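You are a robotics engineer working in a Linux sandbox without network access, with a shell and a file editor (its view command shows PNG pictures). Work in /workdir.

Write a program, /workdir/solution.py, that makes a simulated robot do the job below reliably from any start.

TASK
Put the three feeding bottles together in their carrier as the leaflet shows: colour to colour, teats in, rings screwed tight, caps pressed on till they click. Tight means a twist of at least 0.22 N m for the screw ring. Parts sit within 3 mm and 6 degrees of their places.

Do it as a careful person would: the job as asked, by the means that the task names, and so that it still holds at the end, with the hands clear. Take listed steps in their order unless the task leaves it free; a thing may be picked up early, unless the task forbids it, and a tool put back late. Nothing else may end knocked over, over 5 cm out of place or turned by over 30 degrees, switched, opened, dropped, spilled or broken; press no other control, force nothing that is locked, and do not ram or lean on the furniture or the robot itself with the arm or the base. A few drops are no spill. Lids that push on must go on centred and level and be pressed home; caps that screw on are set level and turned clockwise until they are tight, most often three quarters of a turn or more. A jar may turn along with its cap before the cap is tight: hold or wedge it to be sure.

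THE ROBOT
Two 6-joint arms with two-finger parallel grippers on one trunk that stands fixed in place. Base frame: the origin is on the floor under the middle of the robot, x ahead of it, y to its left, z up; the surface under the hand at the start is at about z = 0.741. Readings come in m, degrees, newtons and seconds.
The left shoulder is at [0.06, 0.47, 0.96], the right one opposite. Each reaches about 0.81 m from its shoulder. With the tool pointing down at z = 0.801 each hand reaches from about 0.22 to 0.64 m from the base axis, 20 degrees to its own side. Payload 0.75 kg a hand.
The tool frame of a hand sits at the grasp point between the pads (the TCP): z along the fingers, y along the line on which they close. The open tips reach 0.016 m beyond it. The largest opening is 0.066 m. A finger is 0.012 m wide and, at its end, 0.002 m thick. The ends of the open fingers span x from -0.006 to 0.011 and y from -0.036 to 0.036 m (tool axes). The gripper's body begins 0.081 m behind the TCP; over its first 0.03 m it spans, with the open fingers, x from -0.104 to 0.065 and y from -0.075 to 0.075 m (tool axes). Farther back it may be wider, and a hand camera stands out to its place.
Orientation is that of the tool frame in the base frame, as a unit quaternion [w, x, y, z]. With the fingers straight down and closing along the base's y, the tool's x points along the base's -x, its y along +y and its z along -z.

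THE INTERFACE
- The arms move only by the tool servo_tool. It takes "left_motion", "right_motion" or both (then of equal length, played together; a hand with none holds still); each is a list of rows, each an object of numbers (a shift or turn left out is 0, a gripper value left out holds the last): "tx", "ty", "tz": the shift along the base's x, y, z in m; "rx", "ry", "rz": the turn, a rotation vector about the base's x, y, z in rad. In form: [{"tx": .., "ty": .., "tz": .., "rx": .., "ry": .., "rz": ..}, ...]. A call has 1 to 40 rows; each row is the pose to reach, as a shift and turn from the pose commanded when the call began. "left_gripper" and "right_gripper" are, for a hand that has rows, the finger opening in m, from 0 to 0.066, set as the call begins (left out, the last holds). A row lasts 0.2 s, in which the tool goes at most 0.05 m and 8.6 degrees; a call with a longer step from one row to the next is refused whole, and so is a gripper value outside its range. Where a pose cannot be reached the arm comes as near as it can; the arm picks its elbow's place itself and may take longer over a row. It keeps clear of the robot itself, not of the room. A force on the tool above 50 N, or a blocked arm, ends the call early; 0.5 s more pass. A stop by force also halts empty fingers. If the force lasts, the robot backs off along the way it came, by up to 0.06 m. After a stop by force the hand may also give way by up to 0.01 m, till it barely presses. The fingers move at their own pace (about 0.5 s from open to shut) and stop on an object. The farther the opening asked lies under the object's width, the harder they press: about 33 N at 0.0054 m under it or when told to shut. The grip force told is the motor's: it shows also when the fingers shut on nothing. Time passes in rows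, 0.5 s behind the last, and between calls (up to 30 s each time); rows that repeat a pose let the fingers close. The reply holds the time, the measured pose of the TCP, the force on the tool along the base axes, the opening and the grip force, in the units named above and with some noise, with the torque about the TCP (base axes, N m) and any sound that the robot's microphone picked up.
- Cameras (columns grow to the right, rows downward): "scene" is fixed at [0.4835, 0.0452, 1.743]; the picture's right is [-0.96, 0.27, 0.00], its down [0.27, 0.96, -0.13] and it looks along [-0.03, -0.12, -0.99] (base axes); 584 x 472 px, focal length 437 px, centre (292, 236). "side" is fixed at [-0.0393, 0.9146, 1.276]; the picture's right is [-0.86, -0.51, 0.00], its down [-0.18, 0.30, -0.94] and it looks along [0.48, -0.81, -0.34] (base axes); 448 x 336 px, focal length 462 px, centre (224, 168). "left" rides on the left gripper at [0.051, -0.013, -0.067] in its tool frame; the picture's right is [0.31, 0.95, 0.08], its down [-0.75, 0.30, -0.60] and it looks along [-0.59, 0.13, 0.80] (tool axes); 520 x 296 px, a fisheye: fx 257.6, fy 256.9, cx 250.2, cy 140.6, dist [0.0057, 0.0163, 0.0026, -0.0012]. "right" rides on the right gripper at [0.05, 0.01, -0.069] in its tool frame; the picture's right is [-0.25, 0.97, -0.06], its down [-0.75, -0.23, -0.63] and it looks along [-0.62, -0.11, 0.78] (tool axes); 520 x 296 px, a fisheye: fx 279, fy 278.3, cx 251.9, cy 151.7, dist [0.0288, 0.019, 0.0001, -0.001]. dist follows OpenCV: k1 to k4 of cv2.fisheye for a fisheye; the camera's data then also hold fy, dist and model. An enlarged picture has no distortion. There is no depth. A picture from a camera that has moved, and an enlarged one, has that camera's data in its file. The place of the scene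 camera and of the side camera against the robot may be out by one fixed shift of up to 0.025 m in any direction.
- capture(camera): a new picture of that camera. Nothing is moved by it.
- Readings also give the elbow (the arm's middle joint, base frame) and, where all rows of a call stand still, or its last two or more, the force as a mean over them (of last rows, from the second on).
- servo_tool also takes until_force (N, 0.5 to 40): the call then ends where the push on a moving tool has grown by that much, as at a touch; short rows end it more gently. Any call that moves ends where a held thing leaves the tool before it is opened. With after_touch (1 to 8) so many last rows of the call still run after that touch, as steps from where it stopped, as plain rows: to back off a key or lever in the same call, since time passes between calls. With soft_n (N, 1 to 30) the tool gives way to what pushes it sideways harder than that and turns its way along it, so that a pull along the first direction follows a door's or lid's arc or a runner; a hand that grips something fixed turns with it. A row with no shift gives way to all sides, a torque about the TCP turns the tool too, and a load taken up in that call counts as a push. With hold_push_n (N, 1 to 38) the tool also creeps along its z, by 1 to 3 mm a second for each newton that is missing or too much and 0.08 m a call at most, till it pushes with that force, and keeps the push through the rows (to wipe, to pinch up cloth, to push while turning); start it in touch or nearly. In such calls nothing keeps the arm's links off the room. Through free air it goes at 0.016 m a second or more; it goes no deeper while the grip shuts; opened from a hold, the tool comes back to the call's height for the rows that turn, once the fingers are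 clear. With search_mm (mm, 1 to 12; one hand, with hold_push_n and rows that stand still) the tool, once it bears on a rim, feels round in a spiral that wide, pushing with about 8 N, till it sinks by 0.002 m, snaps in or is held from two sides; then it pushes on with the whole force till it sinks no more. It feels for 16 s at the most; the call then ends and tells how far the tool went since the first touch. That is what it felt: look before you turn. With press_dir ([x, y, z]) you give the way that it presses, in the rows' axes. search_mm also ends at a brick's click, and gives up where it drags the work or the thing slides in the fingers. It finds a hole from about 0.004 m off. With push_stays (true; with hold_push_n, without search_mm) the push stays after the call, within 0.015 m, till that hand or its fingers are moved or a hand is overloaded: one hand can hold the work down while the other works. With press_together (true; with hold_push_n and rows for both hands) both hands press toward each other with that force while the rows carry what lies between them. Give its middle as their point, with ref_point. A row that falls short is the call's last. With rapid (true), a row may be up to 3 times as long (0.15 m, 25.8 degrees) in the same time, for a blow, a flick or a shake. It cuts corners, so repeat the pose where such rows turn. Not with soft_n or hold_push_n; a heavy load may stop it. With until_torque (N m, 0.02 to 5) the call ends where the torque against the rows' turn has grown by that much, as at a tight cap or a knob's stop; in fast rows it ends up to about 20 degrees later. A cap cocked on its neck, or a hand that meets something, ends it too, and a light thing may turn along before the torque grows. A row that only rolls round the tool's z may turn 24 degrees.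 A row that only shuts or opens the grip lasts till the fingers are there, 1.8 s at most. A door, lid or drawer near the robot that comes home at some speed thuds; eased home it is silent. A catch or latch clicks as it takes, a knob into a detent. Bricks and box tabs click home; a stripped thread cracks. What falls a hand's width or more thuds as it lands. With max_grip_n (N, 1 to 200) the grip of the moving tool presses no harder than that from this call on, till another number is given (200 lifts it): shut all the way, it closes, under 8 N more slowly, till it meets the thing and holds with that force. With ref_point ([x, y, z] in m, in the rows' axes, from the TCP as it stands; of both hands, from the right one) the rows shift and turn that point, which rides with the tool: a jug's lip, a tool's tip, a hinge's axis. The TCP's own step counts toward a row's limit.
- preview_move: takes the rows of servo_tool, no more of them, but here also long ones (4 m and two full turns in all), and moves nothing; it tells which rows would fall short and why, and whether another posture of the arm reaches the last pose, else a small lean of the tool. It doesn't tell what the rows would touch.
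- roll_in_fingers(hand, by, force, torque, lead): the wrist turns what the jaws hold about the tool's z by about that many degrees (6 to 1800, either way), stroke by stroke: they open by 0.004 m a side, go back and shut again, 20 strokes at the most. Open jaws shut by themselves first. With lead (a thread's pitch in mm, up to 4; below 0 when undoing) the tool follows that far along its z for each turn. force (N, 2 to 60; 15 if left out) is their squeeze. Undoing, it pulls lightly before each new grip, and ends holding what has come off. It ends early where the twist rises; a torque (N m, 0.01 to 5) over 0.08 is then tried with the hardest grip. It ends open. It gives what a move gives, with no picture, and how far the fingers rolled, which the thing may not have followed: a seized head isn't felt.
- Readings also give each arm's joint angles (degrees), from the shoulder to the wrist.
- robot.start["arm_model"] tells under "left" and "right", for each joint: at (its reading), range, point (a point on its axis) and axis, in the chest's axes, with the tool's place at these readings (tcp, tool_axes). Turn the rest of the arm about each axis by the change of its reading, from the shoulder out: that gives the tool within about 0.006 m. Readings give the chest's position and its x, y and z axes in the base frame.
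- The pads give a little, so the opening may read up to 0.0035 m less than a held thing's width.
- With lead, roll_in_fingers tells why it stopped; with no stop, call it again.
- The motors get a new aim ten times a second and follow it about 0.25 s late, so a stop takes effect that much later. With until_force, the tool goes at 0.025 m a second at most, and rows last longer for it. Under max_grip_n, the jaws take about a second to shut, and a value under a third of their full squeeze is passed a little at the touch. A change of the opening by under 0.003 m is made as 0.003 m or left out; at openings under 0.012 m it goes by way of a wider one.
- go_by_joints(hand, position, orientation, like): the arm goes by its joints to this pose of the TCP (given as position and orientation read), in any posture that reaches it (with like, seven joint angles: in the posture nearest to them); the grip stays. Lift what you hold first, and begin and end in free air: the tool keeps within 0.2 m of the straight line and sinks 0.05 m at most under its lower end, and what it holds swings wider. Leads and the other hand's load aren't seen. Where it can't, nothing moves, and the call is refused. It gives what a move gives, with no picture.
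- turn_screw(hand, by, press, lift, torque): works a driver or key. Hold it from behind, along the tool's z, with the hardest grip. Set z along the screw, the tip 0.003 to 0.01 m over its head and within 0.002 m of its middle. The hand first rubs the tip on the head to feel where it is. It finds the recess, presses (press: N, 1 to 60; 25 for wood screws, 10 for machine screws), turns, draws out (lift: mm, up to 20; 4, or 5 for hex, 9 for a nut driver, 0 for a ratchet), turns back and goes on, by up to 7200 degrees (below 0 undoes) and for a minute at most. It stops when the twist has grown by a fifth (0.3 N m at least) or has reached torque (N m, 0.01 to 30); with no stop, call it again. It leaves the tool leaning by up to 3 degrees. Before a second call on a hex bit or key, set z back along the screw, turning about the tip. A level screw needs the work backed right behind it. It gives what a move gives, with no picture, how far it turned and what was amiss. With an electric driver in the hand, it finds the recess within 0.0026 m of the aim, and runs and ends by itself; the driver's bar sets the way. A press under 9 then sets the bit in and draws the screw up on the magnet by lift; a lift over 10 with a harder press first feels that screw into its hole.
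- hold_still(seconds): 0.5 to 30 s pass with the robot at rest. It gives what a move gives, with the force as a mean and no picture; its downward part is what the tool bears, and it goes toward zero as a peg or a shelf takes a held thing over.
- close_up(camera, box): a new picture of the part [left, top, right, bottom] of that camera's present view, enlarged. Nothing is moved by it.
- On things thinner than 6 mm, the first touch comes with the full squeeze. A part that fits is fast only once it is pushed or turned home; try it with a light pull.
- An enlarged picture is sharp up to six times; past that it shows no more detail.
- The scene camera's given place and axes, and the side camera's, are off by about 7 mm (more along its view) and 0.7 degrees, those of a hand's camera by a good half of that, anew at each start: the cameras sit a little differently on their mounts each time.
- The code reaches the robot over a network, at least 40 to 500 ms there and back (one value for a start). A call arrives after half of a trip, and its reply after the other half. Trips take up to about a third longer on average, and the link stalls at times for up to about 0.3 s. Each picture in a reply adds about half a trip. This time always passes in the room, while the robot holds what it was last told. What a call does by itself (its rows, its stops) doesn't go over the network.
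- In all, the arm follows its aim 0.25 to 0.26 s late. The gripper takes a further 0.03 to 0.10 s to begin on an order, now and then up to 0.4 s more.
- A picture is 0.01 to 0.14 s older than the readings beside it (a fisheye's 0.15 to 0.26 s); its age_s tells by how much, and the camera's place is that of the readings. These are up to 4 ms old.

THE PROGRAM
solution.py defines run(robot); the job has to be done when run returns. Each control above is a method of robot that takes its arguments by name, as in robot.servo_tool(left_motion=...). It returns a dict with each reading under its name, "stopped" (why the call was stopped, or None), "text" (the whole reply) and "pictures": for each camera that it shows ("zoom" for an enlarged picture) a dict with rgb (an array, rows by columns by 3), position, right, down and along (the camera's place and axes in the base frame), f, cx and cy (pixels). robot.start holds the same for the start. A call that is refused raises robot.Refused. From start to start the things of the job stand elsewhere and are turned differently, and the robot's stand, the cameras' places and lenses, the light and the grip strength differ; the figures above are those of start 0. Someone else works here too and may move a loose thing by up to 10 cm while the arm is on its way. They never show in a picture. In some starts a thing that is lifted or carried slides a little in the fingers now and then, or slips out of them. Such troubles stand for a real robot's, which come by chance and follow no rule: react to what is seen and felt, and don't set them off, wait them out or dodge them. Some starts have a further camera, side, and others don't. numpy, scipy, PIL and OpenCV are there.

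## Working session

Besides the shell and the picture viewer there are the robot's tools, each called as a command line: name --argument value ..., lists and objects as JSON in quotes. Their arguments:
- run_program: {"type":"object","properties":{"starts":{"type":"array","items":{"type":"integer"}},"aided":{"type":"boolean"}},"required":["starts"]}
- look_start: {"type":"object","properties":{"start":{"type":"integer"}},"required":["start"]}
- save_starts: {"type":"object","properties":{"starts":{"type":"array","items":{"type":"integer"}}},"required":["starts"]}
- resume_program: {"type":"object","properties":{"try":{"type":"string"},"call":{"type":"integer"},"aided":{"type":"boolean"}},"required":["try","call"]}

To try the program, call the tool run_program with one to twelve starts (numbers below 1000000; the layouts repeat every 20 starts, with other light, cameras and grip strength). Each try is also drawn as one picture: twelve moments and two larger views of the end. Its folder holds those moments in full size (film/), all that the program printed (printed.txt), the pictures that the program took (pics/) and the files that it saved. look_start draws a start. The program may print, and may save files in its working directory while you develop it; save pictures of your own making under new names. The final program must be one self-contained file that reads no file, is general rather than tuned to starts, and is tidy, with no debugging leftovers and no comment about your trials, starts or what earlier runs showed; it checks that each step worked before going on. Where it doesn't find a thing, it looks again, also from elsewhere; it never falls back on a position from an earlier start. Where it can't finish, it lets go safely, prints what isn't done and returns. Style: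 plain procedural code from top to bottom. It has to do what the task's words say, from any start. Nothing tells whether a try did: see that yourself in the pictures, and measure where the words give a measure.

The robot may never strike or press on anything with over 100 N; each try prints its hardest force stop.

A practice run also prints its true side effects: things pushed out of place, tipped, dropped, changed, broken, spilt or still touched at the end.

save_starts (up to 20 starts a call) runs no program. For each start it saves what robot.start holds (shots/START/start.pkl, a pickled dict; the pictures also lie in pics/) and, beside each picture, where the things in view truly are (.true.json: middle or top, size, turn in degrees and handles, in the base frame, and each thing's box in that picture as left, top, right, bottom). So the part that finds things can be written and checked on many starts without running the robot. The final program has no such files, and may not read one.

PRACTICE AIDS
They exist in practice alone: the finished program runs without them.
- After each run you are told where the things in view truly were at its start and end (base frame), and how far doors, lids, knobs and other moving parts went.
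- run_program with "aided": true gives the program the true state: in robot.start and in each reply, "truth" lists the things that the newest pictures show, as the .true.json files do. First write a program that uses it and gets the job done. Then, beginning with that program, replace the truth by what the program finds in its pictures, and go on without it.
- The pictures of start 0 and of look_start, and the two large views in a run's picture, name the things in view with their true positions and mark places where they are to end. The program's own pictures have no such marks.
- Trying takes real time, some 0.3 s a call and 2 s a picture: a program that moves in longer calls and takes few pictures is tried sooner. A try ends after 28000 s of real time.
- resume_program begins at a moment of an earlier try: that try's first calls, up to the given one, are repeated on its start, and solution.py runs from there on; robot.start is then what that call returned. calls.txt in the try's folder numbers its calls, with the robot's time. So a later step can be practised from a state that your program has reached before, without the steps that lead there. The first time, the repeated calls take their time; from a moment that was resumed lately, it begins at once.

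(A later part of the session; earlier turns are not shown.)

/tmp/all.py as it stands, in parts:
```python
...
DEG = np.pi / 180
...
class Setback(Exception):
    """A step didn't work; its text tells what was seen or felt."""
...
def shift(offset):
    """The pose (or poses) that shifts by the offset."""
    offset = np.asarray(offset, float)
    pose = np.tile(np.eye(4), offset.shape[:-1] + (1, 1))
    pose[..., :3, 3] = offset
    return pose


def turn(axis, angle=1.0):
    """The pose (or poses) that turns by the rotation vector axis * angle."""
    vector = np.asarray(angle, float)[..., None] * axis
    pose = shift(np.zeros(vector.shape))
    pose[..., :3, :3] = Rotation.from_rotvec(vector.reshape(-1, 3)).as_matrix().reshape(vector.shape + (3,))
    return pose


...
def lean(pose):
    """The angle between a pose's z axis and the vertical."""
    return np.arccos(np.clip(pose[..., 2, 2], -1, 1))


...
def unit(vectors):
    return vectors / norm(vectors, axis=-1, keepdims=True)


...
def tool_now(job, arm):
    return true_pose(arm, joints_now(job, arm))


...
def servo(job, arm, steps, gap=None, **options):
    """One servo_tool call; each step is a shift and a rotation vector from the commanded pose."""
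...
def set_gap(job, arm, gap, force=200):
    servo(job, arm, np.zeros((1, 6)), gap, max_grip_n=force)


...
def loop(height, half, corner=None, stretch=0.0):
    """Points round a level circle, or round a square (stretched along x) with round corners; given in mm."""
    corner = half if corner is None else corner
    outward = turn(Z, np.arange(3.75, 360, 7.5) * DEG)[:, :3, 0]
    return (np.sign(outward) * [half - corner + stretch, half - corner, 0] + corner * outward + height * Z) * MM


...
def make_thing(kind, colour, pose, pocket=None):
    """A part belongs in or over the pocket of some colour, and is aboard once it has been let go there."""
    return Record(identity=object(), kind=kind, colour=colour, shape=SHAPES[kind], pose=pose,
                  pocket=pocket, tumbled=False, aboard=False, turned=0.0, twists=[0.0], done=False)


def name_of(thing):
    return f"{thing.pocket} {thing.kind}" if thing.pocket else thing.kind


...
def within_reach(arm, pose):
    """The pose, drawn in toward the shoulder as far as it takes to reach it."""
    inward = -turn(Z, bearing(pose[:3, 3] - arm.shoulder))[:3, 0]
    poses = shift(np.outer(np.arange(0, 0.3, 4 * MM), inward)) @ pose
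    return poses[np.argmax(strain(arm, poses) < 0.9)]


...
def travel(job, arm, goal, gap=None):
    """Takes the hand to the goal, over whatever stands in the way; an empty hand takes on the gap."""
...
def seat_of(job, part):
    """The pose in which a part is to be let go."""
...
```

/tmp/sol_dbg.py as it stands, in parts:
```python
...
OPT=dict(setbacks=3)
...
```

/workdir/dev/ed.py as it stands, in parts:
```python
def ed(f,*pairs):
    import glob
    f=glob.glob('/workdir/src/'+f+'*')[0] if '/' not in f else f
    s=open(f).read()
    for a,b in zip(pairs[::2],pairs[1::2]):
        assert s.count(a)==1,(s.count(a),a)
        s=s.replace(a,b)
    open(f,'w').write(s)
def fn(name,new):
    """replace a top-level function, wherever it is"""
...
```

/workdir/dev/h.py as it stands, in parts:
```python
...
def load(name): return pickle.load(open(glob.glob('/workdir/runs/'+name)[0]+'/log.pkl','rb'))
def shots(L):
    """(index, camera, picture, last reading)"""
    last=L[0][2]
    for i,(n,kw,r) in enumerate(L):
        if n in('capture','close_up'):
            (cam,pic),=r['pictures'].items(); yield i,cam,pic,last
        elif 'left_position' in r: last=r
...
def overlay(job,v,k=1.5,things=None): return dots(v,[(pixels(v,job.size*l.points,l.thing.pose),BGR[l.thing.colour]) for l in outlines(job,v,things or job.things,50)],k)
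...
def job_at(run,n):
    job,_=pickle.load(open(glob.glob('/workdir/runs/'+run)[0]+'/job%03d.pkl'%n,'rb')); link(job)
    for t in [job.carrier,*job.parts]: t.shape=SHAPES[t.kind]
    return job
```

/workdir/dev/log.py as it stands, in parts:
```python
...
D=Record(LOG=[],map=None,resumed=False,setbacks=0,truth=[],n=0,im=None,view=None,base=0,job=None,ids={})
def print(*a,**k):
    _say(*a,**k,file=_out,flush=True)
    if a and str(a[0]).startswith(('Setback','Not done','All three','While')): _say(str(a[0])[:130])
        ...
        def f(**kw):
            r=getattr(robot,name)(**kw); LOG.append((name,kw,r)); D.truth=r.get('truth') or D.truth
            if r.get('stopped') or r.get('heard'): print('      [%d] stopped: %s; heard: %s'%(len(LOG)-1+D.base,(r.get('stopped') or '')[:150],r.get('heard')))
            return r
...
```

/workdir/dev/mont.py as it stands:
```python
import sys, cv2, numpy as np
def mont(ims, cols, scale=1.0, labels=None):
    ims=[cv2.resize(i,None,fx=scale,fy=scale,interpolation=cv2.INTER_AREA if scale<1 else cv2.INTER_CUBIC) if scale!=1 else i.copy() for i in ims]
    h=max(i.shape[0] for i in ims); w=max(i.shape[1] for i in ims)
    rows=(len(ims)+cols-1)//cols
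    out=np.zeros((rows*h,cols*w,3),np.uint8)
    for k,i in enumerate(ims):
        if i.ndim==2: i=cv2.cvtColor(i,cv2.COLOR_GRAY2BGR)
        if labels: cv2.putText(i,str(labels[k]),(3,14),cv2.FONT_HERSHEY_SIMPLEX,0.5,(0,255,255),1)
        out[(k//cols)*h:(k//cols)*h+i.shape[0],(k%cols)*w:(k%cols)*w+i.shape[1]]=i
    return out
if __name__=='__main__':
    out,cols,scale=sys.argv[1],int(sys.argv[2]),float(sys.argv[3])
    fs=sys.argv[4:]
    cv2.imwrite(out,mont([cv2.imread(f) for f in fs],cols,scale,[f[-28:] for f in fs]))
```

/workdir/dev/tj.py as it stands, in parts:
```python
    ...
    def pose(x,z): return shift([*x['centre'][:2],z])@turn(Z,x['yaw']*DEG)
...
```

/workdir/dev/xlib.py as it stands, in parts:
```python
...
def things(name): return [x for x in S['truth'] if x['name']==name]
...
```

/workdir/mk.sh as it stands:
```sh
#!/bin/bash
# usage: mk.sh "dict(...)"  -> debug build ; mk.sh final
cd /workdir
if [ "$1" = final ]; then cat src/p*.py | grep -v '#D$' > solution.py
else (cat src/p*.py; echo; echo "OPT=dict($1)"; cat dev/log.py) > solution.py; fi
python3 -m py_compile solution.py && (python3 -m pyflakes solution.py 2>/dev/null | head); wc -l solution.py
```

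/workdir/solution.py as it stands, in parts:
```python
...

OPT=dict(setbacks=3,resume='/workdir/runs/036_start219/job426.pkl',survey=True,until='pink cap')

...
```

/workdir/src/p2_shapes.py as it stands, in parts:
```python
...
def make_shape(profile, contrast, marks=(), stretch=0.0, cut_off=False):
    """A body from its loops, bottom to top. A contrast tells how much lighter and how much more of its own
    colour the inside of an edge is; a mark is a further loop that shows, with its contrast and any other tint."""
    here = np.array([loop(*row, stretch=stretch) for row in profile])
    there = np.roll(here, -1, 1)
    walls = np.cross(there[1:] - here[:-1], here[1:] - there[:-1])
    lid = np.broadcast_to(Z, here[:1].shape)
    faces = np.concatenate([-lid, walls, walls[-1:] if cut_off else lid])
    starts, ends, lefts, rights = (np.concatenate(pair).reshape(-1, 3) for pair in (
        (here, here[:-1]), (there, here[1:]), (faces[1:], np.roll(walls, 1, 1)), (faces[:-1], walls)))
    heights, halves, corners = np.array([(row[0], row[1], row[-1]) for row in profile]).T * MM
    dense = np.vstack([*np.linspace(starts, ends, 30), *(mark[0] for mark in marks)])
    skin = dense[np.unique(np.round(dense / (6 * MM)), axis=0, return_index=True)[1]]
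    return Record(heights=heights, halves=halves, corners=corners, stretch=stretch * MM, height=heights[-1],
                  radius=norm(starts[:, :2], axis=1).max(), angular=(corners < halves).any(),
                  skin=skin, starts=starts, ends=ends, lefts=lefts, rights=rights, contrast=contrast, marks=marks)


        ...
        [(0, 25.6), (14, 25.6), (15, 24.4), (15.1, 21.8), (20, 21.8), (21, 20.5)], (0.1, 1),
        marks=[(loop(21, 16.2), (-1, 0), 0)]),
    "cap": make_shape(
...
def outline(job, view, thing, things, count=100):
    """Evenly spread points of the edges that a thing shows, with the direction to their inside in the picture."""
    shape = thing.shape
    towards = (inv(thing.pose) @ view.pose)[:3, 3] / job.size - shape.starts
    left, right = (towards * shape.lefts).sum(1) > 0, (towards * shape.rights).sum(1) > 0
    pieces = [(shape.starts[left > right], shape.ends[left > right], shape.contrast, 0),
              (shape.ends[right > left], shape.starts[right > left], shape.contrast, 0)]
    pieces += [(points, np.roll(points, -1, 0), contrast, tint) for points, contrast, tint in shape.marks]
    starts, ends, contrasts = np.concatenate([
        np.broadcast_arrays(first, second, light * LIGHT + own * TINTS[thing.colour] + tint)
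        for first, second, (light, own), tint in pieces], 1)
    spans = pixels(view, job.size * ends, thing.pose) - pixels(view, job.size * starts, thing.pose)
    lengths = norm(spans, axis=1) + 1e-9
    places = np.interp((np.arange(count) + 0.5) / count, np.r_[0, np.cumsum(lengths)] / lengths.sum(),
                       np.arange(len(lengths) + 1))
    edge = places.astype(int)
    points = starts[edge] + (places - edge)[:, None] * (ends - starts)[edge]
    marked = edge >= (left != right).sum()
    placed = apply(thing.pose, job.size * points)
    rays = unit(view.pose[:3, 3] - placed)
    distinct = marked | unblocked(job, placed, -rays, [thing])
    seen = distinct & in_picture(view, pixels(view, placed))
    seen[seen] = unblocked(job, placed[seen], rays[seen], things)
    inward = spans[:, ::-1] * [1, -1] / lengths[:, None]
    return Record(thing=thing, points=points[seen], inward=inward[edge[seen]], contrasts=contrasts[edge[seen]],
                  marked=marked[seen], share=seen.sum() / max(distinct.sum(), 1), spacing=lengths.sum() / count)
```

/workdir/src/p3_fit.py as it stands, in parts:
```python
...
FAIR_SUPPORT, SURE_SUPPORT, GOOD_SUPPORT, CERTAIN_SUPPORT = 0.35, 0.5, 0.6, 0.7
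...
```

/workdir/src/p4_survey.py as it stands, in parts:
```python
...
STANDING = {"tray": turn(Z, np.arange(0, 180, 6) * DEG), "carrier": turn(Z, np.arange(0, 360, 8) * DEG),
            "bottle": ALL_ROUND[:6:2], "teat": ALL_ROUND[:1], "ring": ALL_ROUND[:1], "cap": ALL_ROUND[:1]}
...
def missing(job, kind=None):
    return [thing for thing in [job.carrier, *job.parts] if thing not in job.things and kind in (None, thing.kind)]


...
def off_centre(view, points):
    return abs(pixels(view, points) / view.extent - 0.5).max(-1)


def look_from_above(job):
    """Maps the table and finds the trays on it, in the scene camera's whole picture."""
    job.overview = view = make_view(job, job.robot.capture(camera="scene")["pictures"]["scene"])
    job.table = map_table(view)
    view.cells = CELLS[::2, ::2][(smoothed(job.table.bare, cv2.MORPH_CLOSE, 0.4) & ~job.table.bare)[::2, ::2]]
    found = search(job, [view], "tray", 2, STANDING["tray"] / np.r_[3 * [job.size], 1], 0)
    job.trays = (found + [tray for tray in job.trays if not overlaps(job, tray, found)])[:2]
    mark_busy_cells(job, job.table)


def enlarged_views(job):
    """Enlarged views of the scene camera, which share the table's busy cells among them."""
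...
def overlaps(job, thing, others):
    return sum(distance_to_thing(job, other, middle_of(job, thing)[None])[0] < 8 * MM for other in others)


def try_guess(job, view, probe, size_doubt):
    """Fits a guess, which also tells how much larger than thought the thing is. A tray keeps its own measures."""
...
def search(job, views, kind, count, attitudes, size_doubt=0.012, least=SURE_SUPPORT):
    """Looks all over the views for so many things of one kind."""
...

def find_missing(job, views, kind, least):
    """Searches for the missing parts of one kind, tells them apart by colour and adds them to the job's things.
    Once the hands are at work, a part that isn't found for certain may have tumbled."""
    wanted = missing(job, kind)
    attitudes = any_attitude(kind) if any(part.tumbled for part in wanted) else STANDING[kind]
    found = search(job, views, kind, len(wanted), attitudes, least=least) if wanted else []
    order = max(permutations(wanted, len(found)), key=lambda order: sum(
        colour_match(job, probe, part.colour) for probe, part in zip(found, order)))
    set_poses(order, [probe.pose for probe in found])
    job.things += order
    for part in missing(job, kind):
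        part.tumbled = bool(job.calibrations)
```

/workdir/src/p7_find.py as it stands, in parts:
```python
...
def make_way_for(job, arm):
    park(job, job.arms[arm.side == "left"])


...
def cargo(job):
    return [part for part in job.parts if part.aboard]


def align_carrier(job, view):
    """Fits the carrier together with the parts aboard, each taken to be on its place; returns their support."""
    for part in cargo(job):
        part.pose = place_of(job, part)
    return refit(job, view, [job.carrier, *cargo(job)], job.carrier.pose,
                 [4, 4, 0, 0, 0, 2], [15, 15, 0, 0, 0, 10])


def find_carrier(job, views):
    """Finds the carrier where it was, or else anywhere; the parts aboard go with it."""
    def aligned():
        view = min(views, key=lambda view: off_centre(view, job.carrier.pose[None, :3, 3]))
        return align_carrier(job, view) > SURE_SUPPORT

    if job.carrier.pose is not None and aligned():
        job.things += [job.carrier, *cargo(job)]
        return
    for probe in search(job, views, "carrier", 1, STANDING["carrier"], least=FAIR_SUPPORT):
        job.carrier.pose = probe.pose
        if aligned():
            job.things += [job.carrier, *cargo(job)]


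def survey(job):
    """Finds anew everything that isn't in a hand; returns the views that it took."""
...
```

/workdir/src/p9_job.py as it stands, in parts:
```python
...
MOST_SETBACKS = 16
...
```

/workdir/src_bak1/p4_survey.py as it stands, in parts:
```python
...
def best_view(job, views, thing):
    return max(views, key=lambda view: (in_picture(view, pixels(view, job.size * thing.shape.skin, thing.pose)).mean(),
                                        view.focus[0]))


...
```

```bash
cd /workdir && cat dev/log.py dev/h.py dev/ed.py sb.sh; ls dev runs | head -150; nproc
```

```text
import pickle as _pickle, time as _time, os as _os
np.set_printoptions(precision=1,suppress=True,linewidth=200)
_out=open('out.txt','w')
_say=print
D=Record(LOG=[],map=None,resumed=False,setbacks=0,truth=[],n=0,im=None,view=None,base=0,job=None,ids={})
def print(*a,**k):
    _say(*a,**k,file=_out,flush=True)
    if a and str(a[0]).startswith(('Setback','Not done','All three','While')): _say(str(a[0])[:130])
_KIND={'bottle carrier':'carrier','feeding bottle':'bottle','bottle teat':'teat','screw ring':'ring','teat cap':'cap'}
def _mine(x):
    k,b,dz=D.map; c=(x['centre'][0]+1j*x['centre'][1])*k+b
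    return np.array([c.real,c.imag,x['centre'][2]+dz])
def true_of(job,t):
    T=[x for x in D.truth if _KIND.get(x['name'])==t.kind]
    if not T or D.map is None: return ''
    m=middle_of(job,t); x=min(T,key=lambda x:norm(_mine(x)-m))
    return 'E%s tilt %d/%.0f'%(((m-_mine(x))*1000).round(1),x['tilt'],lean(t.pose)/DEG)+(' yaw %.0f'%((bearing(t.pose[:3,0])/DEG-np.angle(D.map[0])/DEG-x['yaw']+45)%90-45) if t.shape.angular else '')
def note_calibration(job):
    print('\nsize %.4f'%job.size,*[(a.errors[:9]*np.repeat([1/DEG,1000],[6,3])).round(1) for a in job.arms])
    T=[x for n,k,r in D.LOG[-32:] for x in r.get('truth') or [] if x['name'] in _KIND]
    if not T: return
    A=np.array([middle_of(job,t) for t in job.things]); B=np.array([min((x['centre'] for x in T if _KIND[x['name']]==t.kind),key=lambda c:norm(c[:2]-a[:2])) for t,a in zip(job.things,A)])
    a,b=A[:,:2]@[1,1j],B[:,:2]@[1,1j]; k=np.vdot(b-b.mean(),a-a.mean()); k/=abs(k)
    D.map=k,a.mean()-k*b.mean(),np.mean(A[:,2]-B[:,2]); print('map residual %.1f'%(abs(a-k*b-D.map[1]).max()*1000))
_BGR=dict(brown=(0,255,255),pink=(255,0,255),blue=(255,0,0),green=(0,160,0),yellow=(0,0,255),white=(0,0,0))
def note_fit(job,view,things,lines,frame,before):
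    if view is not D.view:
        D.view=view; D.n=len(D.LOG)-1+D.base; D.im=np.ascontiguousarray((view.rgb[...,::-1]*255).astype(np.uint8)); D.lines={}
    for l in lines: D.lines[id(l.thing)]=pixels(view,job.size*l.points,l.thing.pose),_BGR[l.thing.colour]
    im=D.im.copy()
    for P,col in D.lines.values():
        for p in P:
            if abs(p).max()<3000: cv2.circle(im,tuple(int(x) for x in np.round(p*16)),14,col,-1,cv2.LINE_AA,4)
    cv2.imwrite('f%03d.jpg'%D.n,im,[cv2.IMWRITE_JPEG_QUALITY,92])
    d=untwist(inv(frame)@things[0].pose@inv(before)@frame)*np.repeat([1000,1/DEG],3); t=things[0] if things[0].kind=='carrier' else things[-1]
    print('    #%d fit %s%s sup %.2f share %.2f d%s'%(D.n,'held ' if any(a.held is t for a in job.arms) else '',t.kind+'+'*(len(things)>1),support_of(lines),sum(l.share for l in lines if l.thing is t),d.round(1)),true_of(job,t))
def note_move(job,arm,goal,tag=''):
    r=job.reading
    print('      [%d] %s off%s F%s T%.2f g%.1f'%(len(D.LOG)-1+D.base,tag,(steps_from(goal,tool_now(job,arm))*np.repeat([1000,1/DEG],3)).round(1),np.round(r.get(arm.side+'_mean force',r[arm.side+'_wrist_force'])),r[arm.side+'_torque'][2],gap_now(job,arm)*1000))
def note_step_down(job,arm,miss):
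    print(' (%.1f %.1f %.1f|%.0f)'%(*(miss*1000),job.reading[arm.side+'_wrist_force'][2]),end='')
def _slim(job):
    keep=job.robot,job.views; job.robot=None; job.views=[]
    _pickle.dump((job,D.map),open('job%03d.pkl'%(len(D.LOG)-1+D.base),'wb')); job.robot,job.views=keep
def note_step(job,name):
    if name=='carrier' and D.map:
        for x in {x['name']:x for n,k,r in D.LOG[-8:] for x in r.get('truth') or [] if 'tray' in x['name']}.values():
            t=min(job.trays,key=lambda t:norm(t.pose[:3,3]-_mine(x))); print('tray E',((t.pose[:3,3]-_mine(x))[:2]*1000).round(1),(norm(t.pose[:3,:2],axis=0)*job.size*[250,203]-1000*np.array(x['size'][1::-1])).round(1))
    print('==== %s call %d t %.0f'%(name,len(D.LOG)-1+D.base,job.reading['t'])); _slim(job)
    if name==OPT.get('until'): raise SystemExit
def note_setback(job):
    D.setbacks+=1; print('     at call',len(D.LOG)-1+D.base); _slim(job); return D.setbacks>=OPT.get('setbacks',99)
def resume(job):
    D.job=job
    if not OPT.get('resume'): return job
    old,D.map=_pickle.load(open(OPT['resume'],'rb')); old.robot=job.robot; D.resumed=not OPT.get('survey'); D.base=int(OPT['resume'][-7:-4]); D.job=old
    if 'left_position' in job.robot.start0: old.reading=job.robot.start0
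    old.arms[0].errors,old.arms[1].errors,old.scene_errors=np.split(old.errors,[15,30])
    for a,b in [(old,job),*zip(old.arms,job.arms),*zip([old.carrier,*old.parts],[job.carrier,*job.parts])]:
        for k,v in vars(b).items():
            if k=='shape' or not hasattr(a,k): setattr(a,k,v)
    if OPT.get('survey'): back_off(old)
    return old
def resumed(job):
    r=D.resumed; D.resumed=False; return r
_run=run
def run(robot):
    start=robot.start
    if OPT.get('resume'): start=_pickle.load(open(_os.path.dirname(OPT['resume'])+'/log.pkl','rb'))[0][2]
    LOG=D.LOG; LOG.append(('start',{},start))
    def wrap(name):
        def f(**kw):
            r=getattr(robot,name)(**kw); LOG.append((name,kw,r)); D.truth=r.get('truth') or D.truth
            if r.get('stopped') or r.get('heard'): print('      [%d] stopped: %s; heard: %s'%(len(LOG)-1+D.base,(r.get('stopped') or '')[:150],r.get('heard')))
            return r
        return f
    proxy=Record(start=start,start0=robot.start,Refused=robot.Refused,**{n:wrap(n) for n in('servo_tool','capture','close_up','hold_still','preview_move','go_by_joints')})
    try:
        _run(proxy)
        proxy.capture(camera='scene')
    except SystemExit: pass
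    except Exception:
        import traceback; print(traceback.format_exc()); raise
    finally:
        _pickle.dump(LOG,open('log.pkl','wb')); _say('cpu %.0f s, calls %d'%(_time.process_time(),len(LOG)))
import sys,pickle,glob,time,os
sys.path.insert(0,'/workdir/dev')
from mont import mont
_src=''.join(open(f).read() for f in sorted(glob.glob('/workdir/src/p*.py'))); open('/tmp/all.py','w').write(_src)
exec(compile(_src,'/tmp/all.py','exec'))
np.set_printoptions(precision=2,suppress=True,linewidth=220)
KIND={'bottle carrier':'carrier','feeding bottle':'bottle','bottle teat':'teat','screw ring':'ring','teat cap':'cap'}
def load(name): return pickle.load(open(glob.glob('/workdir/runs/'+name)[0]+'/log.pkl','rb'))
def shots(L):
    """(index, camera, picture, last reading)"""
    last=L[0][2]
    for i,(n,kw,r) in enumerate(L):
        if n in('capture','close_up'):
            (cam,pic),=r['pictures'].items(); yield i,cam,pic,last
        elif 'left_position' in r: last=r
def dots(view,sets,k=2,im=None):
    if im is None: im=cv2.resize((view.rgb[...,::-1]*255).astype(np.uint8),None,fx=k,fy=k,interpolation=cv2.INTER_CUBIC)
    for P,col in sets:
        for p in P:
            if abs(p).max()<3000: cv2.circle(im,tuple(int(x) for x in np.round(((p+.5)*k-.5)*16)),18,col,-1,cv2.LINE_AA,4)
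    return im
def fake_job(L):
    S=list(shots(L)); z=iter([s for s in S if s[1]=='zoom'])
    robot=Record(capture=lambda camera:{'pictures':{'scene':S[0][2]}},close_up=lambda camera,box:{'pictures':{'zoom':next(z)[2]}})
    job=Record(size=1.0,errors=np.zeros(36),scene_errors=np.zeros(6),robot=robot,things=[],chance=np.random.default_rng(0),reading=L[0][2],arms=[make_arm(L[0][2],h) for h in('left','right')])
    link(job); return job
def link(job): job.arms[0].errors,job.arms[1].errors,job.scene_errors=np.split(job.errors,[15,30])
def fake_survey(job):
    whole,views=scene_views(job); busy=CELLS[job.table.busy]
    d=np.array([norm((pixels(v,busy)-v.extent/2)/v.extent,axis=1) for v in views]).argmin(0)
    for k,v in enumerate(views): v.cells=busy[d==k]
    for k in('ring','carrier','teat','bottle','cap'):
        f=search(job,views,[make_thing(k,c,None) for c in dict(teat=['yellow']*3,carrier=['white']).get(k,COLOURS)],STANDING[k],dict(ring=.05,carrier=.02).get(k,.012))
        if k in('ring','carrier'): job.size*=np.mean([p.larger for p in f])
    return whole,views
BGR=dict(brown=(0,255,255),pink=(255,0,255),blue=(255,0,0),green=(0,160,0),yellow=(0,0,255),white=(0,0,0))
def overlay(job,v,k=1.5,things=None): return dots(v,[(pixels(v,job.size*l.points,l.thing.pose),BGR[l.thing.colour]) for l in outlines(job,v,things or job.things,50)],k)
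STARTS=(100,101,102,103,104,105,106,107,108,109,110,16)
def note_fit(*a): pass
def note_move(*a): pass
def true_of(*a): return ''
def job_at(run,n):
    job,_=pickle.load(open(glob.glob('/workdir/runs/'+run)[0]+'/job%03d.pkl'%n,'rb')); link(job)
    for t in [job.carrier,*job.parts]: t.shape=SHAPES[t.kind]
    return job
def ed(f,*pairs):
    import glob
    f=glob.glob('/workdir/src/'+f+'*')[0] if '/' not in f else f
    s=open(f).read()
    for a,b in zip(pairs[::2],pairs[1::2]):
        assert s.count(a)==1,(s.count(a),a)
        s=s.replace(a,b)
    open(f,'w').write(s)
def fn(name,new):
    """replace a top-level function, wherever it is"""
    import glob,re
    for f in glob.glob('/workdir/src/p*.py'):
        s=open(f).read(); m=re.search(r'^def %s\(.*?(?=\n\n\n|\Z)'%name,s,re.S|re.M)
        if m:
            rest=s[m.end():]
            if new.strip(): s=s[:m.start()]+new.strip('\n')+(rest or '\n')
            else: s=s[:m.start()].rstrip('\n')+(rest or '\n') if not s[:m.start()].rstrip('\n').split('\n')[-1].startswith('# ---') else s[:m.start()]+rest.lstrip('\n')
            open(f,'w').write(s); return
    raise KeyError(name)
#!/bin/bash
# sb.sh RUN [lines before] [max]
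for f in runs/$1*/out.txt; do echo "######## $f"; grep -m${3:-99} -B${2:-4} -E "^Setback|Traceback" $f | cut -c1-140; done
dev:
a1.py
a10.py
a11.py
a2.py
a3.py
a4.pkl
a4.py
a5.pkl
a5.py
a6.py
a7.py
a8.py
a9.py
c1.py
c2.py
c3.py
common.py
ds.py
e1.py
e2.py
e3.py
e4.py
e5.py
e6.py
e7.py
e8.py
e9.py
ed.py
h.py
hold.py
jl.py
kin.py
log.py
m1.py
m2.py
m3.py
m4.py
m5.py
mont.py
mt.py
rows.py
sl.py
slides.py
st.py
t1.py
t10.py
t11.py
t12.py
t13.py
t2.py
t3.py
t4.py
t5.py
t6.py
t6x.py
t7.py
t8.py
t9.py
tj.py
tw.py
vis0.py
vis1.py
xlib.py
xmot.py
yw.py

runs:
002_start0
003_start0
005_start0
006_start0
007_start0
007_start1
007_start2
008_start1
009_start1
010_start0
011_start0
012_start0
013_start0
014_start0
015_start0
016_start100
016_start101
016_start102
016_start16
017_start100
017_start101
017_start102
017_start103
017_start104
017_start105
017_start106
017_start107
017_start108
017_start109
017_start110
017_start16
018_start100
019_start100
020_start100
021_start100
022_start100
023_start100
024_start101
024_start102
024_start103
025_start103
026_start103
027_start104
027_start105
027_start106
027_start107
027_start108
028_start0
029_start0
030_start209
030_start210
030_start211
030_start212
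030_start213
030_start214
030_start215
030_start217
030_start218
030_start219
033_start100
033_start201
033_start209
033_start211
033_start212
033_start213
033_start214
033_start215
033_start216
033_start217
033_start218
033_start219
034_start201
035_start201
036_start100
036_start201
036_start209
036_start211
036_start212
036_start213
036_start214
036_start215
036_start216
2
```

```bash
cd /workdir && cp -r src src_bak4 && head -c 2500 runs/039_start219/out.txt; ls runs/039_start219 | head -30; python3 - <<'E'
exec(open('dev/h.py').read())
L=load('039_start219')
print([(i,c) for i,c,p,l in shots(L)][:40])
E
```

```text
   tray 0.96#0 0.87#1 next 0.00    #432 fit carrier+ sup 0.83 share 0.76 d[-2.6 -9.6  0.   0.   0.  -7.1] E[-0.   0.1 -0.4] tilt 0/0 yaw 0
   ring  next 0.64   cap 0.82#2 0.81#0 0.80#1 next 0.00   ring 0.56#0 next 0.41 missing []
==== green ring call 432 t 824
   grasp right cost 5.82 tilt 30 strain 0.00 crowd 0.10 site 9 [ 24.  46.  81. -36.  34.  65.]
      attitudes [(0.41, 180), (0.35, 91), (0.32, 90), (0.29, 91), (0.26, 1), (0.25, 90)]
    #434 fit ring sup 0.44 share 0.62 d[ 0.1 -0.1 -0.1 -0.5 -1.1  0.1] E[ -23.4 -143.3   -3.2] tilt 159/179
    #434 fit ring sup 0.44 share 0.65 d[ 1.9 -0.2 -2.7  4.1  1.4 -2.6] E[ -21.6 -143.5   -5.8] tilt 159/176
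Setback: the green ring isn't where it was
     at call 434
   tray 0.96#0 0.89#1 next 0.00    #443 fit carrier+ sup 0.82 share 0.76 d[ 0.  0.  0.  0.  0. -0.] E[-0.   0.1 -0.4] tilt 0/0 yaw 0
   ring  next 0.67   cap 0.81#0 0.81#1 0.79#2 next 0.00   ring  next 0.55 missing [('ring', 'green')]
   tray 0.96#0 0.88#1 next 0.00   ring  next 0.58   ring  next 0.55 missing [('ring', 'green')]
   tray 0.96#0 0.84#1 next 0.00   ring  next 0.58   ring  next 0.57 missing [('ring', 'green')]
   tray 0.96#0 0.89#1 next 0.00   ring  next 0.57   ring  next 0.56 missing [('ring', 'green')]
   ring  next 0.44   ring  next 0.44 missing [('ring', 'green')]
   ring  next 0.32   ring  next 0.32 missing [('ring', 'green')]
   ring  next 0.27   ring  next 0.29 missing [('ring', 'green')]
   ring  next 0.36   ring  next 0.36 missing [('ring', 'green')]
   ring  next 0.32   ring  next 0.31 missing [('ring', 'green')]
   ring  next 0.41   ring  next 0.41 missing [('ring', 'green')]
   ring  next 0.19   ring  next 0.19 missing [('ring', 'green')]
   ring  next 0.30   ring  next 0.30 missing [('ring', 'green')]
   ring  next 0.46   ring  next 0.46 missing [('ring', 'green')]
   ring  next 0.24   ring  next 0.24 missing [('ring', 'green')]
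   ring  next 0.35   ring  next 0.35 missing [('ring', 'green')]
   ring  next 0.43   ring  next 0.44 missing [('ring', 'green')]
   ring  next 0.40   ring  next 0.35 missing [('ring', 'green')]
   ring  next 0.41   ring  next 0.41 missing [('ring', 'green')]
   ring  next 0.41   ring  next 0.40 missing [('ring', 'green')]
   ring  next 0.59   ring  next 0.60 missing [('ring', 'green')]
==== green ring call 497 t 1034
    #500 fit carrier+ sup 0.57 share 0.37 d[ 0.1  0.1  0.   0.   0.  -0.2] E[-0.1  0.2 -0.4] tilt 0/0 yaw 0
    #500 fit carrier+ sup 0.57 share 0.37 d[ 0.1  0.1  0.   0.   0.  -0.2] Ecalls.txt
f432.jpg
f434.jpg
f443.jpg
f500.jpg
f509.jpg
f566.jpg
film
film.png
job432.pkl
job434.pkl
job497.pkl
job500.pkl
job563.pkl
job566.pkl
log.pkl
out.txt
pics
printed.txt
solution.py
[(2, 'scene'), (3, 'zoom'), (4, 'zoom'), (5, 'zoom'), (6, 'zoom'), (8, 'right'), (13, 'scene'), (14, 'zoom'), (15, 'zoom'), (16, 'zoom'), (17, 'zoom'), (20, 'scene'), (21, 'zoom'), (22, 'zoom'), (23, 'zoom'), (24, 'zoom'), (27, 'scene'), (28, 'zoom'), (29, 'zoom'), (30, 'zoom'), (31, 'zoom'), (34, 'scene'), (35, 'zoom'), (36, 'zoom'), (37, 'zoom'), (38, 'zoom'), (40, 'left'), (42, 'left'), (44, 'left'), (46, 'left'), (48, 'left'), (50, 'left'), (52, 'left'), (54, 'left'), (57, 'right'), (59, 'right'), (61, 'right'), (63, 'right'), (65, 'right'), (67, 'right')]
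```

```bash
cd /workdir && cat > dev/dr.py <<'E'
exec(open('/workdir/dev/h.py').read())
def resumed(job): return False
def replay(run,n,first=0):
    L=load(run); S=[s for s in shots(L) if s[0]>=first and s[1] in('scene','zoom')]
    job=job_at(run,n); z=[]
    for s in S[1:]:
        if s[1]!='zoom': break
        z.append(s[2])
    it=iter(z*3)
    job.robot=Record(capture=lambda camera:{'pictures':{'scene':S[0][2]}},close_up=lambda camera,box:{'pictures':{'zoom':next(it)}})
    return L,job
E
python3 - <<'E'
exec(open('dev/dr.py').read())
L,job=replay('039_start219',432)
look_from_above(job); V=enlarged_views(job)
ims=[overlay(job,v,1.0) for v in V]
p=[s for s in shots(L) if s[0]==67][0][2]
ims.append(np.ascontiguousarray(p['rgb'][...,::-1]))
for i,im in enumerate(ims): cv2.imwrite(f'/tmp/d{i}.png',im)
E
python3 dev/mont.py v/a.png 3 0.9 /tmp/d[0-4].png
```

```text
   tray 0.96#0 0.89#1 next 0.00
```

View /workdir/v/a.png

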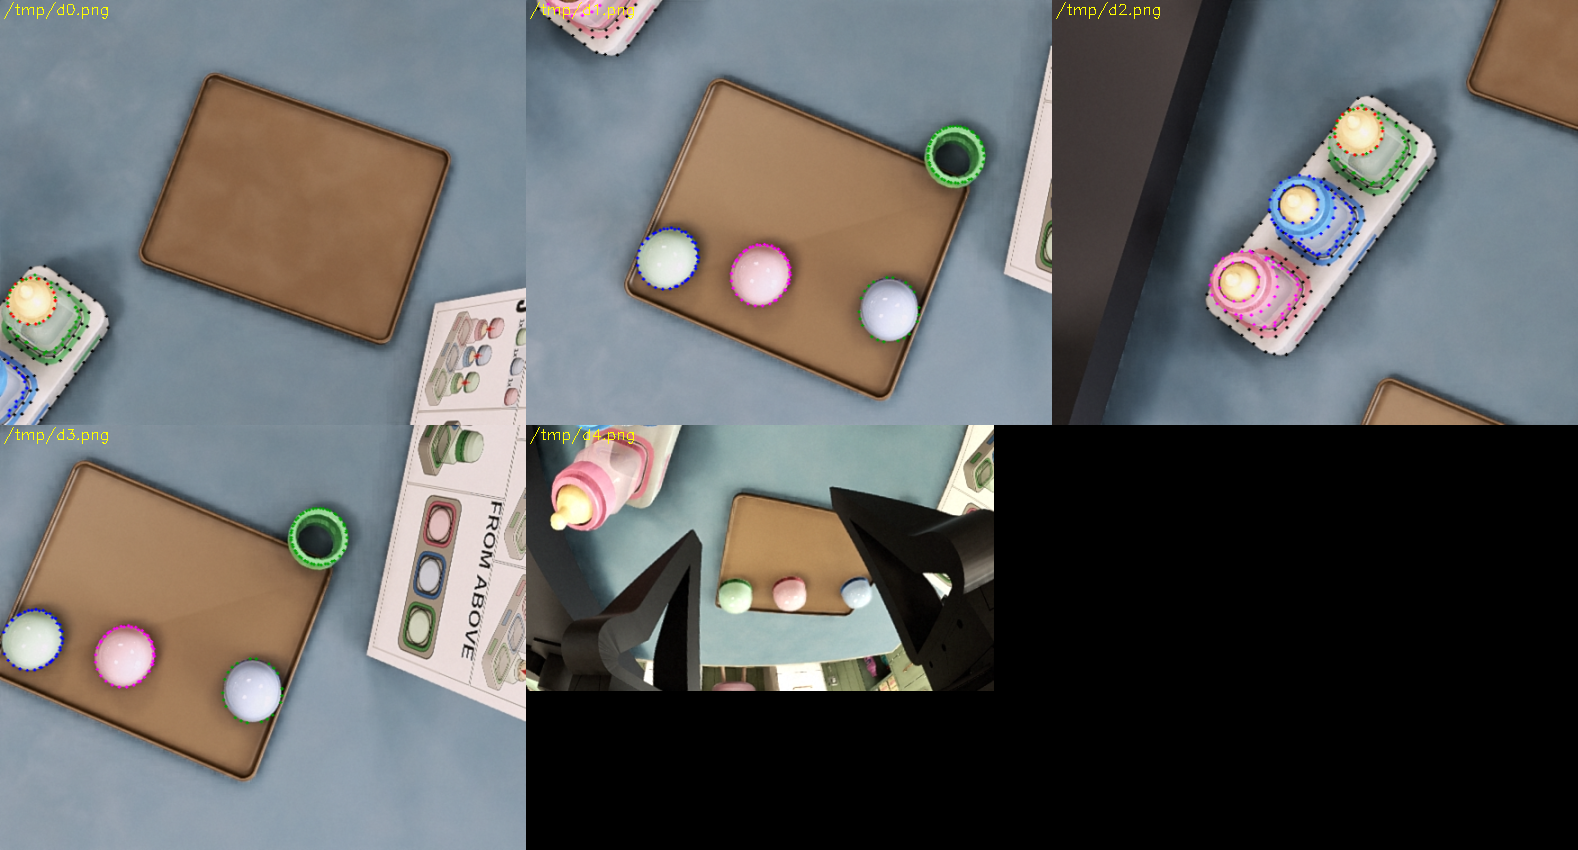

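```bash
cd /workdir && grep -l "left the fingers" runs/*/out.txt | tr '\n' ' '; python3 - <<'E'
import sys; sys.path.insert(0,'dev')
from ed import *
ed('p2','''        marks=[(loop(21, 16.2), (-1, 0), 0)]),''','''        marks=[(loop(21, 16.2), (-1, 0), 0), (loop(0, 21.5), (-1, 0), 0)]),''',
'''    colour the inside of an edge is; a mark is a further loop that shows, with its contrast and any other tint."""''',
'''    colour the inside of an edge is; a mark is a further loop that shows, with its contrast and any other tint.
    A mark at the very bottom shows only from below."""''',
'''    pieces += [(points, np.roll(points, -1, 0), contrast, tint) for points, contrast, tint in shape.marks]''',
'''    pieces += [(points, np.roll(points, -1, 0), contrast, tint) for points, contrast, tint in shape.marks
               if points[0, 2] > 0 or towards[0, 2] < 0]''')
ed('p4','''def find_missing(job, views, kind, least):''','''def find_unmoved(job, views):
    """Adds to the job's things the missing parts that still lie where they were."""
    for part in missing(job):
        if part.pocket and part.pose is not None and not (part.aboard or part.tumbled):
            probe = make_thing(part.kind, part.colour, part.pose)
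            try_guess(job, best_view(views, part), probe, 0)
            print(' %s %.2f' % (part.kind[0], probe.support), end='')  #D
            if probe.support > GOOD_SUPPORT and not overlaps(job, probe, job.things):
                part.pose = probe.pose
                job.things.append(part)


def find_missing(job, views, kind, least):''',
'''def look_from_above(job):''','''def best_view(views, thing):
    return min(views, key=lambda view: off_centre(view, thing.pose[None, :3, 3]))


def look_from_above(job):''')
fn('find_carrier','''
def carrier_guesses(job, views):
    """Poses in which the carrier may stand: where it was, and then where a search finds it."""
    if job.carrier.pose is not None:
        yield job.carrier.pose
    for probe in search(job, views, "carrier", 1, STANDING["carrier"], least=FAIR_SUPPORT):
        yield probe.pose


def find_carrier(job, views):
    """Adds the carrier and the parts aboard to the job's things, if the views show them."""
    for job.carrier.pose in carrier_guesses(job, views):
        if align_carrier(job, best_view(views, job.carrier)) > SURE_SUPPORT:
            job.things += [job.carrier, *cargo(job)]
            return
''')
ed('p7','''            find_carrier(job, views)
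''','''            find_carrier(job, views)
        find_unmoved(job, views)
''')
E
python3 - <<'E'
exec(open('dev/dr.py').read())
L,job=replay('039_start219',432); robot=job.robot
job=job_at('036_start219',426); job.robot=robot
for a in job.arms:
    if a.held: a.held.tumbled=True; a.held=None
def looks_around(job):
    look_from_above(job); yield enlarged_views(job)
t=time.time(); V=survey(job); print(time.time()-t)
for p in job.parts[6:]: print(name_of(p),p.pose[:3,3]*1000,lean(p.pose)/DEG)
E
```

```text
runs/023_start100/out.txt runs/030_start218/out.txt Traceback (most recent call last):
  File "<stdin>", line 8, in <module>
  File "/tmp/all.py", line 1298, in survey
    for views in looks_around(job):
                 ~~~~~~~~~~~~^^^^^
  File "<stdin>", line 7, in looks_around
  File "/tmp/all.py", line 718, in look_from_above
    found = search(job, [view], "tray", 2, STANDING["tray"] / np.r_[3 * [job.size], 1], 0)
  File "/tmp/all.py", line 794, in search
    ruled_out = found + job.false_finds * bool(probe.support < CERTAIN_SUPPORT and kind in TUMBLED_LEANS)
                        ^^^^^^^^^^^^^^^
AttributeError: 'types.SimpleNamespace' object has no attribute 'false_finds'
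```

```bash
cd /workdir && python3 - <<'E'
exec(open('dev/dr.py').read())
for run in('037','038','039'):
    n=min(int(f[-7:-4]) for f in glob.glob(f'runs/{run}_start219/job*.pkl'))
    L,job=replay(run+'_start219',n); robot=job.robot
    job=job_at('036_start219',426); job.robot=robot; job.false_finds=[]
    for a in job.arms:
        if a.held: a.held.tumbled=True; a.held=None
    def looks_around(job):
        look_from_above(job); yield enlarged_views(job)
    t=time.time(); V=survey(job); print(time.time()-t)
    for p in job.parts[8:]: print(name_of(p),p.pose[:3,3]*1000,lean(p.pose)/DEG)
E
grep -h -B3 "^Setback" runs/036_start219/out.txt | cut -c1-150 | head; grep -h "^Setback" runs/03[036]_*/out.txt | sed 's/pink \|blue \|green //' | sort | uniq -c | sort -rn | head -20
```

```text
   tray 0.96#0 0.92#1 next 0.00 c 0.83 c 0.85 c 0.87   ring 0.93#0 next 0.00 missing []
4.397740602493286
green ring [501.32 -53.92   0.  ] 0.0
pink cap [ 492.67 -296.51    3.99] 0.0
blue cap [ 611.59 -298.02    3.99] 0.0
green cap [ 408.53 -302.46    4.  ] 0.0
   tray 0.96#0 0.91#1 next 0.00 c 0.83 c 0.84 c 0.83   ring 0.93#0 next 0.00 missing []
4.348189353942871
green ring [ 280.05 -176.24    0.  ] 0.0
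pink cap [ 492.57 -296.4     3.99] 0.0
blue cap [ 611.7  -297.9     3.99] 0.0
green cap [ 408.41 -302.71    4.  ] 0.0
   tray 0.96#0 0.87#1 next 0.00 c 0.81 c 0.85 c 0.84   ring  next 0.64   ring 0.63#0 next 0.45 missing []
7.753247261047363
green ring [ 636.55 -154.64    0.  ] 0.0
pink cap [ 492.57 -296.5     3.99] 0.0
blue cap [ 611.57 -297.99    3.99] 0.0
green cap [ 408.41 -302.63    4.  ] 0.0
   place cost 0.03 [ 58.  37.  76.  23.  42. -50.]
   place cost 0.03 [ 58.  37.  76.  23.  42. -50.]
      [426] stopped: stopped in row 12 (right hand): the held thing left the tool; the commanded pose is now the measured one; heard: thud
Setback: the right arm was stopped: stopped in row 12 (right hand): the held thing left the tool; the commanded pose is now the measured one
     14 Setback: the bottle doesn't go down to its place
      6 Setback: the fingers don't get down round the ring
      4 Setback: the carrier isn't where it was
      4 Setback: the cap doesn't go down to its place
      3 Setback: the cap sits askew
      3 Setback: the bottle is nowhere to be seen
      2 Setback: the teat isn't where it was
      2 Setback: the ring isn't where it was
      2 Setback: the cap doesn't sit in the fingers as it should
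      2 Setback: the bottle isn't where it was
      1 Setback: the ring is nowhere to be seen
      1 Setback: the ring doesn't go down to its place
      1 Setback: the right arm was stopped: stopped in row 17 (right hand): the held thing left the tool; the commanded pose is now the measured one
      1 Setback: the right arm was stopped: stopped in row 12 (right hand): the held thing left the tool; the commanded pose is now the measured one
      1 Setback: the left arm was stopped: stopped in row 8 (left hand): the held thing left the tool; the commanded pose is now the measured one
      1 Setback: the left arm was stopped: stopped in row 6 (left hand): the held thing left the tool; the commanded pose is now the measured one
      1 Setback: the fingers shut to 0 mm at the ring
      1 Setback: the fingers shut to 0 mm at the carrier
      1 Setback: the cap has left the fingers
      1 Setback: the bottle sits askew
```

```bash
cd /workdir && python3 - <<'E'
import sys; sys.path.insert(0,'dev')
from ed import *
ed('dev/log.py','''_run=run
''','''_put_on=put_on; D.drops={}; _rng=np.random.default_rng(OPT.get('seed',1))
def put_on(job,arm,part):
    n=D.drops.get(name_of(part),0)
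    if n<OPT.get('drops',{}).get(part.kind,0):
        D.drops[name_of(part)]=n+1; make_way_for(job,arm)
        way=(seat_of(job,part)-part.pose)[:3,3]*[1,1,0]; s=_rng.uniform(0,0.6)
        goal=within_reach(arm,shift(way*s+_rng.uniform(.04,.12)*Z)@tool_now(job,arm)@turn(_rng.normal(size=3)*[1,1,0]*OPT.get('tip',12)*DEG))
        travel(job,arm,goal); arm.held=None
        servo(job,arm,np.outer([1,2,3],np.r_[unit(way)*.015,0,0,0]),0.066); set_gap(job,arm,0); arm.held=part; D.setbacks=-1
        raise Setback('TEST DROP '+name_of(part))
    _put_on(job,arm,part)
MOST_SETBACKS+=200*bool(OPT.get('drops'))
_run=run
''',"'While')): _say","'While')) and 'TEST' not in a[0]: _say")
E
./mk.sh "setbacks=5,drops=dict(bottle=1,teat=1,ring=1,cap=1)"
```

```text
1909 solution.py
```

run_program --starts '[219]' --aided true

```text
start 219: the program ran to its end; ended at 1848 s after 435 calls; force stops 0; side effects: feed pink was dropped, not set down; picture: runs/040_start219/film.png
truly, at the start (base frame, m): bottle carrier middle [0.54, 0.027, 0.755], turned 18.0 degrees; feeding bottle middle [0.557, 0.288, 0.79], turned -21.0 degrees; bottle teat middle [0.456, 0.182, 0.762], turned 169.0 degrees; feeding bottle middle [0.631, 0.262, 0.79], turned -125.0 degrees; bottle teat middle [0.525, 0.195, 0.762], turned 65.0 degrees; feeding bottle middle [0.471, 0.307, 0.79], turned -45.0 degrees; bottle teat middle [0.633, 0.192, 0.762], turned -168.0 degrees; screw ring middle [0.434, -0.21, 0.751], turned 140.0 degrees; teat cap middle [0.493, -0.3, 0.759], turned 110.0 degrees; screw ring middle [0.502, -0.225, 0.751], turned 131.0 degrees; teat cap middle [0.612, -0.302, 0.759], turned 59.0 degrees; screw ring middle [0.593, -0.198, 0.751], turned 125.0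 degrees; teat cap middle [0.409, -0.306, 0.759], turned 89.0 degrees; bottle drying tray middle [0.547, 0.233, 0.742], turned -96.0 degrees; ring drying tray middle [0.518, -0.26, 0.742], turned -98.0 degrees
truly, at the end (base frame, m): bottle carrier middle [0.308, -0.01, 0.755], turned 75.0 degrees; feeding bottle middle [0.49, 0.188, 0.774], turned 20.0 degrees; bottle teat middle [0.453, 0.179, 0.762], turned 174.0 degrees; feeding bottle middle [0.631, 0.262, 0.79], turned -125.0 degrees; bottle teat middle [0.531, 0.198, 0.762], turned 74.0 degrees; feeding bottle middle [0.471, 0.307, 0.79], turned -45.0 degrees; bottle teat middle [0.633, 0.192, 0.762], turned -168.0 degrees; screw ring middle [0.434, -0.21, 0.751], turned 140.0 degrees; teat cap middle [0.493, -0.3, 0.759], turned 110.0 degrees; screw ring middle [0.502, -0.225, 0.751], turned 131.0 degrees; teat cap middle [0.612, -0.302, 0.759], turned 59.0 degrees; screw ring middle [0.593, -0.198, 0.751], turned 125.0 degrees; teat cap middle [0.409, -0.306, 0.759], turned 89.0 degrees; ring drying tray middle [0.518, -0.26, 0.742], turned -98.0 degrees
Setback: the pink bottle isn't where it was
Setback: the pink bottle isn't where it was
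Setback: the pink bottle isn't where it was
Setback: the pink bottle isn't on its place
Setback: the pink bottle isn't where it was
Not done: pink bottle, blue bottle, green bottle, pink teat, blue teat, green teat, pink ring, blue ring, green ring, pink cap, bl
cpu 1011 s, calls 436
```

```bash
cd /workdir; grep -A45 "TEST DROP" runs/040_start219/out.txt | cut -c1-170; ls runs/040_start219/*.jpg | tr '\n' ' ' | sed 's#runs/040_start219/##g'
```

```text
Setback: TEST DROP pink bottle
     at call 102
   tray 0.93#1 0.91#0 next 0.00    #108 fit carrier sup 0.94 share 1.00 d[-0.1  0.1  0.   0.   0.   0. ] E[-0.2  0.2 -0.4] tilt 0/0 yaw 0
 b 0.86 b 0.91 t 0.98 t 0.66 t 0.61 r 0.94 r 0.97 r 0.97 c 0.83 c 0.85 c 0.85   bottle  next 0.40   bottle  next 0.40 missing [('bottle', 'pink')]
   tray 0.93#0 0.92#1 next 0.00   bottle  next 0.40   bottle  next 0.40 missing [('bottle', 'pink')]
   tray 0.92#0 0.90#1 next 0.00   bottle  next 0.40   bottle  next 0.40 missing [('bottle', 'pink')]
   tray 0.93#1 0.92#0 next 0.00   bottle  next 0.40   bottle  next 0.40 missing [('bottle', 'pink')]
   bottle  next 0.31   bottle  next 0.31 missing [('bottle', 'pink')]
   bottle  next 0.23   bottle  next 0.27 missing [('bottle', 'pink')]
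   bottle  next 0.27   bottle  next 0.26 missing [('bottle', 'pink')]
   bottle  next 0.28   bottle  next 0.28 missing [('bottle', 'pink')]
   bottle  next 0.31   bottle  next 0.31 missing [('bottle', 'pink')]
   bottle  next 0.19   bottle  next 0.19 missing [('bottle', 'pink')]
   bottle  next 0.31   bottle  next 0.31 missing [('bottle', 'pink')]
   bottle  next 0.35   bottle  next 0.35 missing [('bottle', 'pink')]
   bottle  next 0.33   bottle  next 0.32 missing [('bottle', 'pink')]
   bottle  next 0.35   bottle  next 0.36 missing [('bottle', 'pink')]
   bottle  next 0.18   bottle  next 0.18 missing [('bottle', 'pink')]
   bottle  next 0.23   bottle  next 0.23 missing [('bottle', 'pink')]
   bottle  next 0.24   bottle  next 0.24 missing [('bottle', 'pink')]
   bottle  next 0.29   bottle  next 0.30 missing [('bottle', 'pink')]
   bottle  next 0.28   bottle  next 0.29 missing [('bottle', 'pink')]
   bottle  next 0.30   bottle  next 0.30 missing [('bottle', 'pink')]
==== pink bottle call 162 t 545
    #164 fit carrier+ sup 0.64 share 0.60 d[-0.3  0.   0.   0.   0.  -0.1] E[-0.3 -0.1 -0.4] tilt 0/0 yaw 0
    #164 fit bottle sup 0.23 share 0.61 d[-0.7 -2.7  1.1  4.3 -5.   0.2] E[-201.9 -280.1   21.5] tilt 99/7 yaw -34
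    #164 fit bottle sup 0.39 share 0.51 d[-4.9 -6.1 -1.8  9.1 -9.6  0.9] E[-206.1 -283.4   18.5] tilt 99/13 yaw -33
    #164 fit bottle sup 0.36 share 0.46 d[ -4.6  -5.6  -1.   12.6 -11.8   0.4] E[-205.8 -282.9   19.3] tilt 99/17 yaw -33
      miss [-7.1  3.2 -1.8] lean 13.2
   grasp right cost 0.04 tilt 13 strain 0.00 crowd 0.00 site 60 [ 62.  23. 110.  -8.  35. -12.]
    #166 fit bottle sup 0.21 share 0.59 d[ 1.8  0.4 -0.1  3.7 -0.2  0.5] E[-204.4 -283.    18.5] tilt 99/16 yaw -33
    #166 fit bottle sup 0.34 share 0.65 d[  0.7   3.5   8.8 -18.3   2.   -3.8] E[-205.4 -279.9   27.3] tilt 99/12 yaw -37
Setback: the pink bottle isn't where it was
     at call 166
   tray 0.93#0 0.92#1 next 0.00    #175 fit carrier sup 0.94 share 1.00 d[ 0.3 -0.   0.   0.   0.   0.1] E[-0.2  0.2 -0.4] tilt 0/0 yaw 0
 b 0.86 b 0.91 t 0.98 t 0.66 t 0.62 r 0.93 r 0.96 r 0.97 c 0.83 c 0.85 c 0.85   bottle  next 0.40   bottle  next 0.40 missing [('bottle', 'pink')]
   tray 0.93#1 0.92#0 next 0.00   bottle  next 0.40   bottle  next 0.40 missing [('bottle', 'pink')]
   tray 0.92#0 0.90#1 next 0.00   bottle  next 0.41   bottle  next 0.40 missing [('bottle', 'pink')]
   tray 0.93#0 0.91#1 next 0.00   bottle  next 0.40   bottle  next 0.40 missing [('bottle', 'pink')]
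   bottle  next 0.23   bottle  next 0.24 missing [('bottle', 'pink')]
   bottle  next 0.29   bottle  next 0.29 missing [('bottle', 'pink')]
   bottle  next 0.12   bottle  next 0.12 missing [('bottle', 'pink')]
   bottle  next 0.21   bottle  next 0.21 missing [('bottle', 'pink')]
   bottle  next 0.29   bottle  next 0.29 missing [('bottle', 'pink')]
   bottle  next 0.24   bottle  next 0.27 missing [('bottle', 'pink')]
   bottle  next 0.22   bottle  next 0.22 missing [('bottle', 'pink')]
f007.jpg f047.jpg f049.jpg f051.jpg f066.jpg f092.jpg f094.jpg f099.jpg f108.jpg f164.jpg f166.jpg f175.jpg f231.jpg f233.jpg f242.jpg f297.jpg f299.jpg f309.jpg f365.jpg f374.jpg f429.jpg f431.jpg f433.jpg 
```

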